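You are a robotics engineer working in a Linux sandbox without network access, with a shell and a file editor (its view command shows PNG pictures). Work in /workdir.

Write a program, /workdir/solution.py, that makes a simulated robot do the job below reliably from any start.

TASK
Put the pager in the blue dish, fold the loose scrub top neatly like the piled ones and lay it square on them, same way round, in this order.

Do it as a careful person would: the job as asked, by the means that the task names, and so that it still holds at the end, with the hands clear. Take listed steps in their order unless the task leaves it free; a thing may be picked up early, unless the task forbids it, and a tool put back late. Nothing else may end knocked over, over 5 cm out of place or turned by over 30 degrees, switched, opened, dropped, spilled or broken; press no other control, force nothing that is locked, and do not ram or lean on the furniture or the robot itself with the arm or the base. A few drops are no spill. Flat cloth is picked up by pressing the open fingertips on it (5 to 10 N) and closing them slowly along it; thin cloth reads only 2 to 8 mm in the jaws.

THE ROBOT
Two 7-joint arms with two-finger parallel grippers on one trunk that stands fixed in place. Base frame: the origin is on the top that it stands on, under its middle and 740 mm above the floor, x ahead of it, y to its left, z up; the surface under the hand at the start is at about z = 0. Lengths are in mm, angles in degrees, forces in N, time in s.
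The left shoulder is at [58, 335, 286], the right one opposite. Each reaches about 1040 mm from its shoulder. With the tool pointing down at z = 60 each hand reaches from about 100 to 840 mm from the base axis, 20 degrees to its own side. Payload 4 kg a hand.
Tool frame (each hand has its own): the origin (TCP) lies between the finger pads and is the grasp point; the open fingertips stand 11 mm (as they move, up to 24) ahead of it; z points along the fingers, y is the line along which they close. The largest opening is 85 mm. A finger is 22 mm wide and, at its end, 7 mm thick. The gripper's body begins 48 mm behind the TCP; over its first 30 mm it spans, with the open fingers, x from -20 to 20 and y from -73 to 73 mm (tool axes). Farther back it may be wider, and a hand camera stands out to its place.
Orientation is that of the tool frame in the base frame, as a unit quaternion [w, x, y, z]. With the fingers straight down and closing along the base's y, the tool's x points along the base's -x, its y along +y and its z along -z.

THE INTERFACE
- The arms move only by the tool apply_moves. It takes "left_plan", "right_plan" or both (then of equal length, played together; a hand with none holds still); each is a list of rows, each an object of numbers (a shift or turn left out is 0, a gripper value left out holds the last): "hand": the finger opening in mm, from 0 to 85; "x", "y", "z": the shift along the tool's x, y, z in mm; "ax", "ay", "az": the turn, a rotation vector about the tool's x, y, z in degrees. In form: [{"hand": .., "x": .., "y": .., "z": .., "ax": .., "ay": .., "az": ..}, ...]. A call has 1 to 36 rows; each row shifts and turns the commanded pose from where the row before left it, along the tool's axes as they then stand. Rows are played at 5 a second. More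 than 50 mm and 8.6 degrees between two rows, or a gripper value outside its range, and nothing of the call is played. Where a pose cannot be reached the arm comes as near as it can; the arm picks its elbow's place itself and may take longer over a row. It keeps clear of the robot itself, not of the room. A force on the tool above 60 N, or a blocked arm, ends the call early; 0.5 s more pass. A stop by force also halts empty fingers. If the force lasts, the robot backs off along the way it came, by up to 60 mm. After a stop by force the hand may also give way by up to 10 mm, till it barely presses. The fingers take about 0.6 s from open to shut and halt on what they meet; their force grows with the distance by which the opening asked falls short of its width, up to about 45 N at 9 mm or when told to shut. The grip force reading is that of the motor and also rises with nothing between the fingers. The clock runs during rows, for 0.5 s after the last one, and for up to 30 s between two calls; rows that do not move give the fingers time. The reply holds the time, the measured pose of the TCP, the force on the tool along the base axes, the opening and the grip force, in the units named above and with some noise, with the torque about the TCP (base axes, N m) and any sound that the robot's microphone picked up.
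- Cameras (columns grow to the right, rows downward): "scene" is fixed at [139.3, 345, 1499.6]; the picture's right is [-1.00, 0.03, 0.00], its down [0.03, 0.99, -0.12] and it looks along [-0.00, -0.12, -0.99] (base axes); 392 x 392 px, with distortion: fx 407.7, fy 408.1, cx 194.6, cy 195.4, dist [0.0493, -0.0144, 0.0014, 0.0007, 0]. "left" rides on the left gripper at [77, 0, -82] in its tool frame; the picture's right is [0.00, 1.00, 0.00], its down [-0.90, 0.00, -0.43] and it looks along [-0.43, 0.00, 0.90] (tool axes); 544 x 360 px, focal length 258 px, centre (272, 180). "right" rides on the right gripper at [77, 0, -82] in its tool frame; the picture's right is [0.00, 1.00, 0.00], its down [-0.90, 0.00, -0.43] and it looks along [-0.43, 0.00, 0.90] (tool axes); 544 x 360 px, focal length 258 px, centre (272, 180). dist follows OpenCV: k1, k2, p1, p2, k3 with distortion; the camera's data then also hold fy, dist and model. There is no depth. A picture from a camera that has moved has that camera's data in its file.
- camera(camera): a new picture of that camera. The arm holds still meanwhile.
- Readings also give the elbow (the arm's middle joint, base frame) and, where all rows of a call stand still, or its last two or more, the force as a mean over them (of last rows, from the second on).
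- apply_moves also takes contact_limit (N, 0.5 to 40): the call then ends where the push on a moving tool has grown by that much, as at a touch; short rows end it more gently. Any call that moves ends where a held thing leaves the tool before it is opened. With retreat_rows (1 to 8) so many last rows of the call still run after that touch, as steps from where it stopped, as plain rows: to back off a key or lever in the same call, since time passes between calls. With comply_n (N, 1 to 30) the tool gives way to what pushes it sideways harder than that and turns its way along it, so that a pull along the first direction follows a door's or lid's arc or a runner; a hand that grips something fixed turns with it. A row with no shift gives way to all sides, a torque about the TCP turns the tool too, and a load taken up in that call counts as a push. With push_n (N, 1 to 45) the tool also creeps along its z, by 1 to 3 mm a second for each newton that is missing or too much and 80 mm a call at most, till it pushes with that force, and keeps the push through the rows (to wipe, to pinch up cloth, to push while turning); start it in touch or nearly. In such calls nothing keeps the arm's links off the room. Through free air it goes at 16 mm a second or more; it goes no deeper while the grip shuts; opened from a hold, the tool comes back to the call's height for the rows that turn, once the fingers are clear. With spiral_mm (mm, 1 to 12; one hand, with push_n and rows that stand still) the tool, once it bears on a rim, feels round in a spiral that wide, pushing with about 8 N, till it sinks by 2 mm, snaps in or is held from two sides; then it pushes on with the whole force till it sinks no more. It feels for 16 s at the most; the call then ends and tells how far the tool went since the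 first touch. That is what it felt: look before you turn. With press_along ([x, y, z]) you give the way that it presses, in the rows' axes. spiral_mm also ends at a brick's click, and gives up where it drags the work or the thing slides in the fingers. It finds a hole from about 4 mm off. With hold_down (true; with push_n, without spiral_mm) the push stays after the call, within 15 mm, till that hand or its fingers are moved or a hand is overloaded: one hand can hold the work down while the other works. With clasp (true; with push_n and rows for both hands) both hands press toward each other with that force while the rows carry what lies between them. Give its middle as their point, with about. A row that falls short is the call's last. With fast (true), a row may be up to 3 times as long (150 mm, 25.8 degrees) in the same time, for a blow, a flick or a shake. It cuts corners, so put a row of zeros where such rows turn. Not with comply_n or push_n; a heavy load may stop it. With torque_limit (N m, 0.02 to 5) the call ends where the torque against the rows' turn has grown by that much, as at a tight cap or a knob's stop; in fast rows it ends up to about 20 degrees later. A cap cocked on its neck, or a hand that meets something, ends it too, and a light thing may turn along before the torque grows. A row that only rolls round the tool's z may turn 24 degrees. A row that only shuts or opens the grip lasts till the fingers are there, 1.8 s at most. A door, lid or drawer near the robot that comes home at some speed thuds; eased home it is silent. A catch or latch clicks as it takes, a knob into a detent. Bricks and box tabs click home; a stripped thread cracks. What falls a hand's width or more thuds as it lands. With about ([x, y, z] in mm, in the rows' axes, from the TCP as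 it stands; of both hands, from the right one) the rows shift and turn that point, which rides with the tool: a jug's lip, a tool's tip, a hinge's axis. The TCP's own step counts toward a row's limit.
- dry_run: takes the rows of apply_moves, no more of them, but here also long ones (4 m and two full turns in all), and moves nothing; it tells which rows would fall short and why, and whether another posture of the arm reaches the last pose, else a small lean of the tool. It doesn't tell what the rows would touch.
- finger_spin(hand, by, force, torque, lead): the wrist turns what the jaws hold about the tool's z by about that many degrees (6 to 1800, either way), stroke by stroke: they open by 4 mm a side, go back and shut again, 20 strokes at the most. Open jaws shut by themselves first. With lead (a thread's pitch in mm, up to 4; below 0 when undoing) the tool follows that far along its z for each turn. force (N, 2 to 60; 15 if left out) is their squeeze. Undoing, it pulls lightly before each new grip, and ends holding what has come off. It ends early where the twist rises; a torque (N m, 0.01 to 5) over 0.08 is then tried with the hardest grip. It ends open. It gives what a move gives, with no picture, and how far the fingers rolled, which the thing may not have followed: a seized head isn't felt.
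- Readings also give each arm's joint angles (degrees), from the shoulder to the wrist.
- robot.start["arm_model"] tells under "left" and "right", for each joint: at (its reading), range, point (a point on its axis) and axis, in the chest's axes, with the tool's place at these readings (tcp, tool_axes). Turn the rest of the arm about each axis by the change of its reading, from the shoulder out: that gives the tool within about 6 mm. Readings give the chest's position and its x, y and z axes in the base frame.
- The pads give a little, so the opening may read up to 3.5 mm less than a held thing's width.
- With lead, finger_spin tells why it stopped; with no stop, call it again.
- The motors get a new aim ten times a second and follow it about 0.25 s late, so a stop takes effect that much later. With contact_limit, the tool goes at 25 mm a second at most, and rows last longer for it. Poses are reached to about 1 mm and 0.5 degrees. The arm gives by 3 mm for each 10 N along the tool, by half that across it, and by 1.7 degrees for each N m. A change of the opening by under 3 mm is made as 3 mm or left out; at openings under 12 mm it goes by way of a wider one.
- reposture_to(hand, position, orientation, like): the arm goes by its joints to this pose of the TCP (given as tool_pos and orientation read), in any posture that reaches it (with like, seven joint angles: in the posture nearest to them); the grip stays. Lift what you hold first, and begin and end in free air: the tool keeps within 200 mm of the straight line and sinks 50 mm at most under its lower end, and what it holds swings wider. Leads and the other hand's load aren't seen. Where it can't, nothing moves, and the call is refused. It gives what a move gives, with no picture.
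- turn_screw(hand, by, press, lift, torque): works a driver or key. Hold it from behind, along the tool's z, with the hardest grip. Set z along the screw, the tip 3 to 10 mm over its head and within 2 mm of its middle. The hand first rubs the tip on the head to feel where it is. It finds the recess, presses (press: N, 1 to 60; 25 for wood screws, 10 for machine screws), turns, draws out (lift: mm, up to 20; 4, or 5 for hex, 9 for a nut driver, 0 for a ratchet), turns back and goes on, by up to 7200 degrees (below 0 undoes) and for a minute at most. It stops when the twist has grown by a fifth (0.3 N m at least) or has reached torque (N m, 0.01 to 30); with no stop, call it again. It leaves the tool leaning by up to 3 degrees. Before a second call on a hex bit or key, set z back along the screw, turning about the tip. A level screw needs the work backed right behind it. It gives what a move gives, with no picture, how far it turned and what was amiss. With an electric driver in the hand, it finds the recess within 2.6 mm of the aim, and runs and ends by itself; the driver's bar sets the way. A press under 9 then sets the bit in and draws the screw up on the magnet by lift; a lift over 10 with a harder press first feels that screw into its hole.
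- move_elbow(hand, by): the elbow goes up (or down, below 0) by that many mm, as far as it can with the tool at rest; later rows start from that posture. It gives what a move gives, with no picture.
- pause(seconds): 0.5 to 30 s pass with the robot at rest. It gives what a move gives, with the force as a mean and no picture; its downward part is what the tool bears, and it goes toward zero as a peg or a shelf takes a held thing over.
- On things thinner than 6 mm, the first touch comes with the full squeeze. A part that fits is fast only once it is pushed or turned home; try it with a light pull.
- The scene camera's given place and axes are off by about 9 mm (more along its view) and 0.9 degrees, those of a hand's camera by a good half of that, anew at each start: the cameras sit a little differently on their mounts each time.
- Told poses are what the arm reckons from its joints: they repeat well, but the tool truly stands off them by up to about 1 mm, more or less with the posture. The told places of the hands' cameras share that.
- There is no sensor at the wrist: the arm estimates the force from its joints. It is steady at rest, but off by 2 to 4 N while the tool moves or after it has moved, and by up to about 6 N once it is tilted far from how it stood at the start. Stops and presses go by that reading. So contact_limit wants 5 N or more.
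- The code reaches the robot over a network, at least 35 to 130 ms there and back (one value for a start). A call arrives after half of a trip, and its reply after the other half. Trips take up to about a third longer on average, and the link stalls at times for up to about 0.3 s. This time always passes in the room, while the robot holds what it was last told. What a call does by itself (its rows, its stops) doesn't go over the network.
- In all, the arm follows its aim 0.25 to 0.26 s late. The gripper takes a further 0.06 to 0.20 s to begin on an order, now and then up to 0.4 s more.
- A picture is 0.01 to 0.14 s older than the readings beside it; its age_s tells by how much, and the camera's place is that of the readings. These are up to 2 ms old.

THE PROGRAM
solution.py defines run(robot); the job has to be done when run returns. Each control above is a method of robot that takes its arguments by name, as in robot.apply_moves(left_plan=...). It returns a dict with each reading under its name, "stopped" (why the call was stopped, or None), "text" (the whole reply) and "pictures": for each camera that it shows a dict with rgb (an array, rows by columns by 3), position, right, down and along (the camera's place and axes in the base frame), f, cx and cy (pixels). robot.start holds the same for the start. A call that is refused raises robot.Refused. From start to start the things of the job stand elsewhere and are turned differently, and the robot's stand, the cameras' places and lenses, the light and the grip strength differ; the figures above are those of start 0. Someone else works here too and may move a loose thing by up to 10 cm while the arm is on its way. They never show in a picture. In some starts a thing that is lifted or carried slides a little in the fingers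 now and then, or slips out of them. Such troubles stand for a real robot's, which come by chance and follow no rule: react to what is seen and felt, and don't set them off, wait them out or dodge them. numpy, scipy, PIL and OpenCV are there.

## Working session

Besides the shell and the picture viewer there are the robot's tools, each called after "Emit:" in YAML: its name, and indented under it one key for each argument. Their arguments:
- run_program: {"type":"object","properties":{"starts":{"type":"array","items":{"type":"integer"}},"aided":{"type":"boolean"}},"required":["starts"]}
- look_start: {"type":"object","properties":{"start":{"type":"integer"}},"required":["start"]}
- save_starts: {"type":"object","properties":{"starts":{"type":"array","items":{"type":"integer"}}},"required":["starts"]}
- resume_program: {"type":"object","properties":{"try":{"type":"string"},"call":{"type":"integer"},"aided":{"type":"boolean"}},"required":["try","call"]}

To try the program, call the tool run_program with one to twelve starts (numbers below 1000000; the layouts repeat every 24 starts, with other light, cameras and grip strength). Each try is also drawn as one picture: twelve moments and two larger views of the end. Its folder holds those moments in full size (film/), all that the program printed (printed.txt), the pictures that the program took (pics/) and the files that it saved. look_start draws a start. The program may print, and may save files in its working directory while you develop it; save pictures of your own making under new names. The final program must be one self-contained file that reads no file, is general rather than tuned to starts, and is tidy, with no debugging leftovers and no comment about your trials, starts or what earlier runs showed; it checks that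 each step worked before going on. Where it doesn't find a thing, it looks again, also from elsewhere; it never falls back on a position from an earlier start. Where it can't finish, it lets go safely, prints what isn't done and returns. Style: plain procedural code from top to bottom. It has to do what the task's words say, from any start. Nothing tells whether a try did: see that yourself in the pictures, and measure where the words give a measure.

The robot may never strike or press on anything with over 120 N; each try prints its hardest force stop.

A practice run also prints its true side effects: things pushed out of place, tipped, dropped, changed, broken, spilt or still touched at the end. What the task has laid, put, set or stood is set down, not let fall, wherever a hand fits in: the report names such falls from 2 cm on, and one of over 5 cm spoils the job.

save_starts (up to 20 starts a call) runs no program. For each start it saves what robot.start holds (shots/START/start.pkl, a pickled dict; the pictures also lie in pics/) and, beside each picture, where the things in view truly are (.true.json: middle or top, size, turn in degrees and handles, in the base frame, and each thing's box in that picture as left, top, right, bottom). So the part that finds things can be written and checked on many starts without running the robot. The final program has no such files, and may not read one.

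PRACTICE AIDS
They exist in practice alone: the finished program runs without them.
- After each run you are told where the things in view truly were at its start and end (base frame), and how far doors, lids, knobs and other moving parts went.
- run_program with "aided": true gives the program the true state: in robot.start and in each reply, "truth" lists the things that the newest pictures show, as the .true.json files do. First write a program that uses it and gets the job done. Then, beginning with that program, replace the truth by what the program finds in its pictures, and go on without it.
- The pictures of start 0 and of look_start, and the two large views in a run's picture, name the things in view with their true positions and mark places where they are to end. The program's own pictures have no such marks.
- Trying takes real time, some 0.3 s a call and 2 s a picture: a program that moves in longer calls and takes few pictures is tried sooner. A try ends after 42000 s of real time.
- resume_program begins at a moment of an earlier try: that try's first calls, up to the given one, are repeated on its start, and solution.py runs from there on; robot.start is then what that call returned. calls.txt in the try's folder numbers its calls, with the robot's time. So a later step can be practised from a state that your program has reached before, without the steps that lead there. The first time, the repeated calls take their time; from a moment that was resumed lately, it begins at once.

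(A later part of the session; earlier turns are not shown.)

```bash
cd /workdir; wc -l src/*.py; ls runs 2>/dev/null | tail -20; ls
```

```text
   97 src/a_head.py
  254 src/b_motion.py
  347 src/c_vision.py
  615 src/d_steps.py
   64 src/z_debug.py
 1377 total
083_start208
083_start212
083_start213
083_start214
084_start208
084_start212
084_start213
084_start214
085_start318
085_start319
085_start320
085_start321
086_start322
086_start323
086_start324
086_start325
086_start326
086_start327
087_start324
088_start324
__pycache__
dev
pics
runs
shots
solution.py
src
start0
```

```bash
cd /workdir; cat src/a_head.py src/b_motion.py
```

```text
"""Put the pager in the blue dish, then fold the loose scrub top and lay it on the pile.

The top is spread face up, turned over with one side folded, and folded on the other side.
It is then folded across by whichever end both hands reach, and laid on the pile face up.
Every step starts from a new picture.
Lengths are in mm, angles in degrees. A frame is (origin xy, azimuth of its x axis).
"""
import contextlib

import cv2
import numpy as np
from scipy.spatial.transform import Rotation

HANDS = ("left", "right")
SHOULDER = {"left": np.array([58.0, 335.0, 286.0]), "right": np.array([58.0, -335.0, 286.0])}
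UPPER_ARM, FOREARM, HAND, TIPS = 420.0, 314.0, 309.0, 20.0

TABLE_DEPTH = 715.0
PAGER_SIZE, PAGER_HEIGHT = (72.0, 46.0), 20.0
DISH_SIZE, DISH_HEIGHT = (150.0, 110.0), 25.0
PILE_SIZE = (368.0, 282.0)
PILE_OUTLINE = [(-181, -140), (148, -140), (157, -90), (176, -76), (162, -35), (162, 35),
                (176, 76), (157, 90), (148, 140), (-181, 140), (-181, -140)]

# The top's cut: x runs from the middle of the neck away from the hem, y to the left of that.
NECKLINE = [(0, 0), (3, 35), (10, 60), (20, 76), (2, 91), (-41, 208), (-126, 364)]
COLLAR_TIP, HEM = 20.0, -660.0
LETTERING = (-172.0, -75.0)
SHOULDER_WIDTH, HEM_WIDTH = 280.0, 277.0

state = {}


class Trouble(Exception):
    """A step did not work out."""


class Slip(Trouble):
    """What the fingers held has left them."""


# ---------------------------------------------------------------- geometry

def unit(angle):
    return np.array([np.cos(np.radians(angle)), np.sin(np.radians(angle))])


def azimuth(vector):
    return float(np.degrees(np.arctan2(vector[1], vector[0])))


def wrap(angle, period=360.0):
    return (angle + period / 2) % period - period / 2


def norm(vector):
    return float(np.linalg.norm(vector))


def xyz(xy, z):
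    return np.array([xy[0], xy[1], z], float)


def axes_of(frame):
    return np.array([unit(frame[1]), unit(frame[1] + 90)])


def to_base(frame, points):
    return frame[0] + np.asarray(points, float) @ axes_of(frame)


def to_local(frame, points):
    return (np.asarray(points, float) - frame[0]) @ axes_of(frame).T


def rectangle(size):
    x, y = size[0] / 2, size[1] / 2
    return [(x, -y), (x, y), (-x, y), (-x, -y), (x, -y)]


def clearance(frame, size, points):
    """How far points lie outside a rectangle about a frame's origin; negative inside it."""
    beyond = abs(to_local(frame, points)) - np.array(size) / 2
    return np.linalg.norm(np.maximum(beyond, 0), axis=-1) + np.minimum(beyond.max(-1), 0)


def shoulder_x(y):
    """Where the top's upper edge is, at y from its middle."""
    return float(np.interp(abs(y), [p[1] for p in NECKLINE], [p[0] for p in NECKLINE]))


def neck_outline(right, left):
    """The top's upper edge from y = right to y = left."""
    ys = sorted({right, left} | {s * y for _, y in NECKLINE for s in (-1, 1) if right < s * y < left})
    return [(shoulder_x(y), y) for y in ys]


# ---------------------------------------------------------------- arms
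# An aim is (x, y, z, heading, lean x, lean y): the fingers point down with the camera on the
# side of the heading, and are then leaned about their tips by so many degrees toward x and y.

def reading(hand, name):
    return state["reply"][f"{hand}_{name}"]


def pose_of(hand):
    w, x, y, z = reading(hand, "orientation")
    return np.array(reading(hand, "tool_pos"), float), Rotation.from_quat([x, y, z, w]).as_matrix()


def orientation(heading, lean):
    c, s = unit(heading)
    down = np.array([[c, s, 0], [s, -c, 0], [0, 0, -1]])
    return Rotation.from_rotvec([lean[1], -lean[0], 0], degrees=True).as_matrix() @ down


def tip_swing(axes):
    """How far a lean about the TCP carries the fingertips."""
    return TIPS * (axes[:, 2] + (0, 0, 1))


def pose_at(target):
    axes = orientation(target[3], target[4:])
    return target[:3] - tip_swing(axes), axes


def outward(hand, position):
    return azimuth(position[:2] - SHOULDER[hand][:2])


def aim_now(hand):
    """The hand's present aim, its heading counted the way the wrist is wound."""
    position, axes = pose_of(hand)
    lean = np.degrees(np.arccos(np.clip(-axes[2, 2], -1, 1))) * unit(azimuth(axes[:, 2]))
    heading = -azimuth(orientation(0, lean).T @ axes[:, 0])
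    wound = outward(hand, position) + reading(hand, "joint angles")[6] * (-1 if hand == "left" else 1)
    return np.array([*(position + tip_swing(axes)), wound + wrap(heading - wound), *lean])


def strain(hand, position, leans):
    """For each lean, how far the arm is outside its easy range at this place, or its wrist behind the table."""
    tilt = np.radians(np.linalg.norm(leans, axis=1))
    fingers = np.column_stack([np.radians(leans) * np.sinc(tilt / np.pi)[:, None], -np.cos(tilt)])
    wrist = position - (0, 0, TIPS) - (HAND + TIPS) * fingers - SHOULDER[hand]
    span, radius = np.linalg.norm(wrist, axis=1), np.linalg.norm(wrist[:, :2], axis=1)
    bend = np.arccos(np.clip((FOREARM ** 2 + span ** 2 - UPPER_ARM ** 2) / (2 * FOREARM * span), -1, 1))
    slope = np.arctan2(wrist[:, 2], radius) - bend
    forearm = np.column_stack([np.cos(slope)[:, None] * wrist[:, :2] / radius[:, None], np.sin(slope)])
    kink = np.degrees(np.arccos(np.clip((forearm * fingers).sum(1), -1, 1)))
    excess = [3 * (span - 711), 3 * (275 - span), 10 * (kink - 106), 150 - radius]
    if "room" in state:
        excess.append(-3 * (to_local(state["room"], (wrist + SHOULDER[hand])[:, :2])[:, 0] + TABLE_DEPTH))
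    return (np.maximum(excess, 0) ** 2).sum(0)


def aim(hand, xy, z, heading, lean=(0, 0), level=False):
    """An aim with the asked lean, or the nearest one in easy reach; level keeps the fingertips level."""
    span = np.arange(-76, 77, 2.0)
    changes = span[:, None] * unit(heading) if level else np.stack(np.meshgrid(span, span), -1).reshape(-1, 2)
    position = xyz(xy, z)
    lean = lean + changes[np.argmin(strain(hand, position, lean + changes) + (changes ** 2).sum(1))]
    out = outward(hand, position)
    return np.array([*position, out + wrap(heading - out), *lean])


def shifted(start, xy=(0, 0), z=0):
    return start + [xy[0], xy[1], z, 0, 0, 0]


def play(paths, openings=(), **options):
    """Plays one row for each aim of each hand's path; the first rows set these openings."""
    for first in range(0, max(map(len, paths.values())), 36):
        plans = {}
        for hand, path in paths.items():
            position, axes = pose_of(hand)
            rows = plans[f"{hand}_plan"] = []
            for k, target in enumerate(path[first:first + 36], first):
                goal, goal_axes = pose_at(target)
                shift = axes.T @ (goal - position)
                turn = Rotation.from_matrix(axes.T @ goal_axes).as_rotvec(degrees=True)
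                shift, turn = shift * 49.5 / max(49.5, norm(shift)), turn * 8.5 / max(8.5, norm(turn))
                position, axes = position + axes @ shift, axes @ Rotation.from_rotvec(turn, degrees=True).as_matrix()
                rows.append(dict(zip(("x", "y", "z", "ax", "ay", "az"), np.round([*shift, *turn], 3).tolist())))
                if k < len(openings):
                    rows[-1]["hand"] = float(openings[k])
        state["reply"] = state["robot"].apply_moves(**plans, **options)
        dbg_call(paths, first, options) #DBG
        stopped = state["reply"]["stopped"]
        if stopped and "contact_limit" in options:
            return
        if stopped:
            raise Slip("it slipped out of the fingers") if "left the tool" in stopped else Trouble(stopped)


def move(ways, step=45, opening=None, **options):
    """Moves the hands together through their lists of aims, by at most step mm a row."""
    paths = {hand: [aim_now(hand)] for hand in ways}
    for targets in zip(*ways.values()):
        changes = [target - paths[hand][-1] for hand, target in zip(ways, targets)]
        count = int(np.ceil(max(max(norm(change[:3]) / step, norm(change[3:]) / 7.5, 1) for change in changes)))
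        for hand, change in zip(ways, changes):
            start = paths[hand][-1]
            paths[hand] += [start + change * k / count for k in range(1, count + 1)]
    play({hand: path[1:] for hand, path in paths.items()}, [] if opening is None else [opening], **options)


def untwist(hand, target):
    """Brings the arm to an aim in free air by its joints, with the elbow up."""
    sign, out = (-1 if hand == "left" else 1), outward(hand, target)
    position, axes = pose_at(target)
    x, y, z, w = Rotation.from_matrix(axes).as_quat().tolist()
    like = [sign * out, 30, 0, 80, 0, 70, sign * float(target[3] - out)]
    dbg('   untwist', hand, target.round(), reading(hand, "joint angles")) #DBG
    try:
        state["reply"] = state["robot"].reposture_to(hand=hand, position=position.tolist(), orientation=[w, x, y, z],
                                                     like=like)
    except state["robot"].Refused as refusal:
        dbg('   refused', str(refusal)[:150]) #DBG
        if norm(target - aim_now(hand)) > 40:
            raise Trouble(f"the {hand} arm cannot get there") from refusal
    dbg('   ->', reading(hand, "joint angles")) #DBG


def travel(targets):
    """Brings the open hands through free air to {hand: aim}, unless they are there."""
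    if any(norm(target - aim_now(hand)) > 6 or reading(hand, "width") < 80 for hand, target in targets.items()):
        move({hand: [target] for hand, target in targets.items()}, opening=85)
    for hand, target in targets.items():
        if norm(target - aim_now(hand)) > 40 or abs(reading(hand, "joint angles")[2]) > 60:
            untwist(hand, target)


def set_opening(hands, opening):
    play({hand: [aim_now(hand)] for hand in hands}, [opening])


def rise(hands, by=80):
    move({hand: [shifted(aim_now(hand), z=by)] for hand in hands})


def tip_height(target, opening=0):
    """How high an aim is when the fingertips touch the table."""
    axes = orientation(target[3], target[4:])
    return TIPS - axes[2, 2] * (np.interp(opening, [0, 40, 60, 85], [23, 22, 19, 11]) - TIPS) + 11 * abs(axes[2, 0])


def holds(hand):
    return 1.0 < reading(hand, "width") < 25


def lean_grip(hand, lean):
    """Leans a hand that has pinched up a ridge along that ridge, its grip loosened so as not to twist it."""
    start = aim_now(hand)
    target = np.array([*start[:4], *(lean * unit(outward(hand, start)))])
    target[2] = tip_height(target) + 7
    set_opening([hand], 30)
    move({hand: [shifted(start, z=4), target]})
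    set_opening([hand], 0)
    dbg_status('leaned %d' % lean) #DBG


def pinch(spots, opening=36, height=1.5, inward=None, tilt=0, creep=0, sweep=0, corners=()):
    """Pinches up cloth at {hand: (xy, heading, lean to take on afterward)}; corners names the hands at one.

    At an edge, inward points onto the cloth: tilt lowers the outer finger, which first sweeps
    the edge inward with the inner one in the air, and the hand creeps inward as it shuts.
    """
    manner = (opening, height, inward, tilt, creep, sweep, corners)
    way = np.zeros(2) if inward is None else unit(inward)
    todo = list(spots)
    for attempt in range(3):
        ways = {}
        for hand in todo:
            xy, heading, _ = spots[hand]
            target = aim(hand, xy, 22, heading, tilt * way, level=True)
            down = shifted(target, z=height + tip_height(target) - 22)
            steep = down + [0, 0, 6, 0, *(9 * way)] if sweep else down
            ways[hand] = [shifted(steep, -sweep * way, z) for z in (70, 40, 10, 4, 0)]
            if sweep:
                ways[hand] += [shifted(steep, -share * sweep * way) for share in (0.75, 0.5, 0.25, 0)] + [down]
        move(ways, opening=opening)
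        if any(norm(aim_now(hand)[:3] - aims[-1][:3]) > 20 for hand, aims in ways.items()):
            dbg('   approach fell short') #DBG
            move({hand: [shifted(aims[-1], z=30), aims[-1]] for hand, aims in ways.items()})
        shares = np.array([0, *np.linspace(0, 1, max(7, round(opening / 7))), 1])
        play({hand: [shifted(aim_now(hand), share * creep * way) for share in shares] for hand in todo},
             opening * (1 - shares), push_n=7.5 + attempt)
        dbg_status('pinch') #DBG
        todo = [hand for hand in todo if not holds(hand)]
        if not todo:
            break
        rise(todo, 40)
        opening = min(85, opening + 8)
    else:
        raise Trouble("the fingers could not pinch up the cloth")
    for hand, spot in spots.items():
        if spot[2]:
            lean_grip(hand, spot[2])
        edge = None if hand in corners else spot[1] + 90
        state["pinches"][hand] = spot, manner, edge, list(state["pictures"].values())
    state["pinched at"] = {hand: aim_now(hand) for hand in HANDS}


def release(direction, stroke, opening=36):
    """Opens the hands and strokes the cloth's end flat along a direction, through [(distance, rise, lean), ...]."""
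    dips = {hand: opening / 2 * abs(pose_of(hand)[1][2, 1]) for hand in HANDS}
    play({hand: [shifted(aim_now(hand), z=max(0, dip - 4))] for hand, dip in dips.items()}, [opening])
    way, starts = unit(direction), {hand: aim_now(hand) for hand in HANDS}
    move({hand: [aim(hand, now[:2] + d * way, now[2] + z, now[3], now[4:] + lean * way) for d, z, lean in stroke]
          for hand, now in starts.items()}, 15)
    rise(HANDS, 85)


def unpinch(direction, opening, floor):
    """Sets pinched ridges down so that their feet trail toward a direction, and draws them out that way."""
    way, dip, arcs, paths = unit(direction), 0.2, {}, {}
    shares = np.array([0, 0, 0, 0, *np.linspace(0.15, 1, 11)])

    def tilt_error(target):
        closing = orientation(target[3], target[4:])[:, 1]
        return abs(closing[2] * np.sign(closing[:2] @ way) + dip)

    for hand, outboard in zip(HANDS, (unit(direction - 90), unit(direction + 90))):
        start = aim_now(hand)
        turn = np.array([0, 0, 0, 1, 0, 0] if norm(start[4:]) > 40 else [0, 0, 0, 0, *way])
        ends = [aim(hand, start[:2] + x * way + y * outboard, floor + 35, start[3], start[4:])
                for x, y in ((-42, 0), (opening / 2 + 3, 4))]
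        first, last = (min((end + angle * turn for angle in range(-50, 51)), key=tilt_error) for end in ends)
        paths[hand] = np.linspace(first, last, len(shares))
        for share, target in zip(shares, paths[hand]):
            target[2] = floor + 7 - 3 * share + tip_height(target, share * opening) + share * opening / 2 * dip
        arcs[hand] = [shifted(paths[hand][0], x * way, z) for x, z in ((33, 50), (17, 33), (5, 16), (0, 5))]
    move(arcs, 10)
    play(paths, opening * shares)
    dbg_status('drawn'); dbg_peek() #DBG
    rise(HANDS)


def press_and_slide(ways, z, push, opening):
    """Presses the fingertips lightly on the cloth at height z and slides it along {hand: [(xy, heading), ...]}."""
    paths = {}
    for hand, way in ways.items():
        aims = [aim(hand, xy, z + 19, heading, level=True) for xy, heading in way]
        paths[hand] = [shifted(target, z=tip_height(target, opening) - 19) for target in aims]
    move({hand: [shifted(path[0], z=75)] for hand, path in paths.items()}, opening=opening)
    move({hand: [shifted(path[0], z=10), path[0]] for hand, path in paths.items()}, 25)
    play({hand: path[:1] * 3 + path for hand, path in paths.items()}, push_n=push)
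    dbg_status('slid') #DBG
    rise(ways)
```

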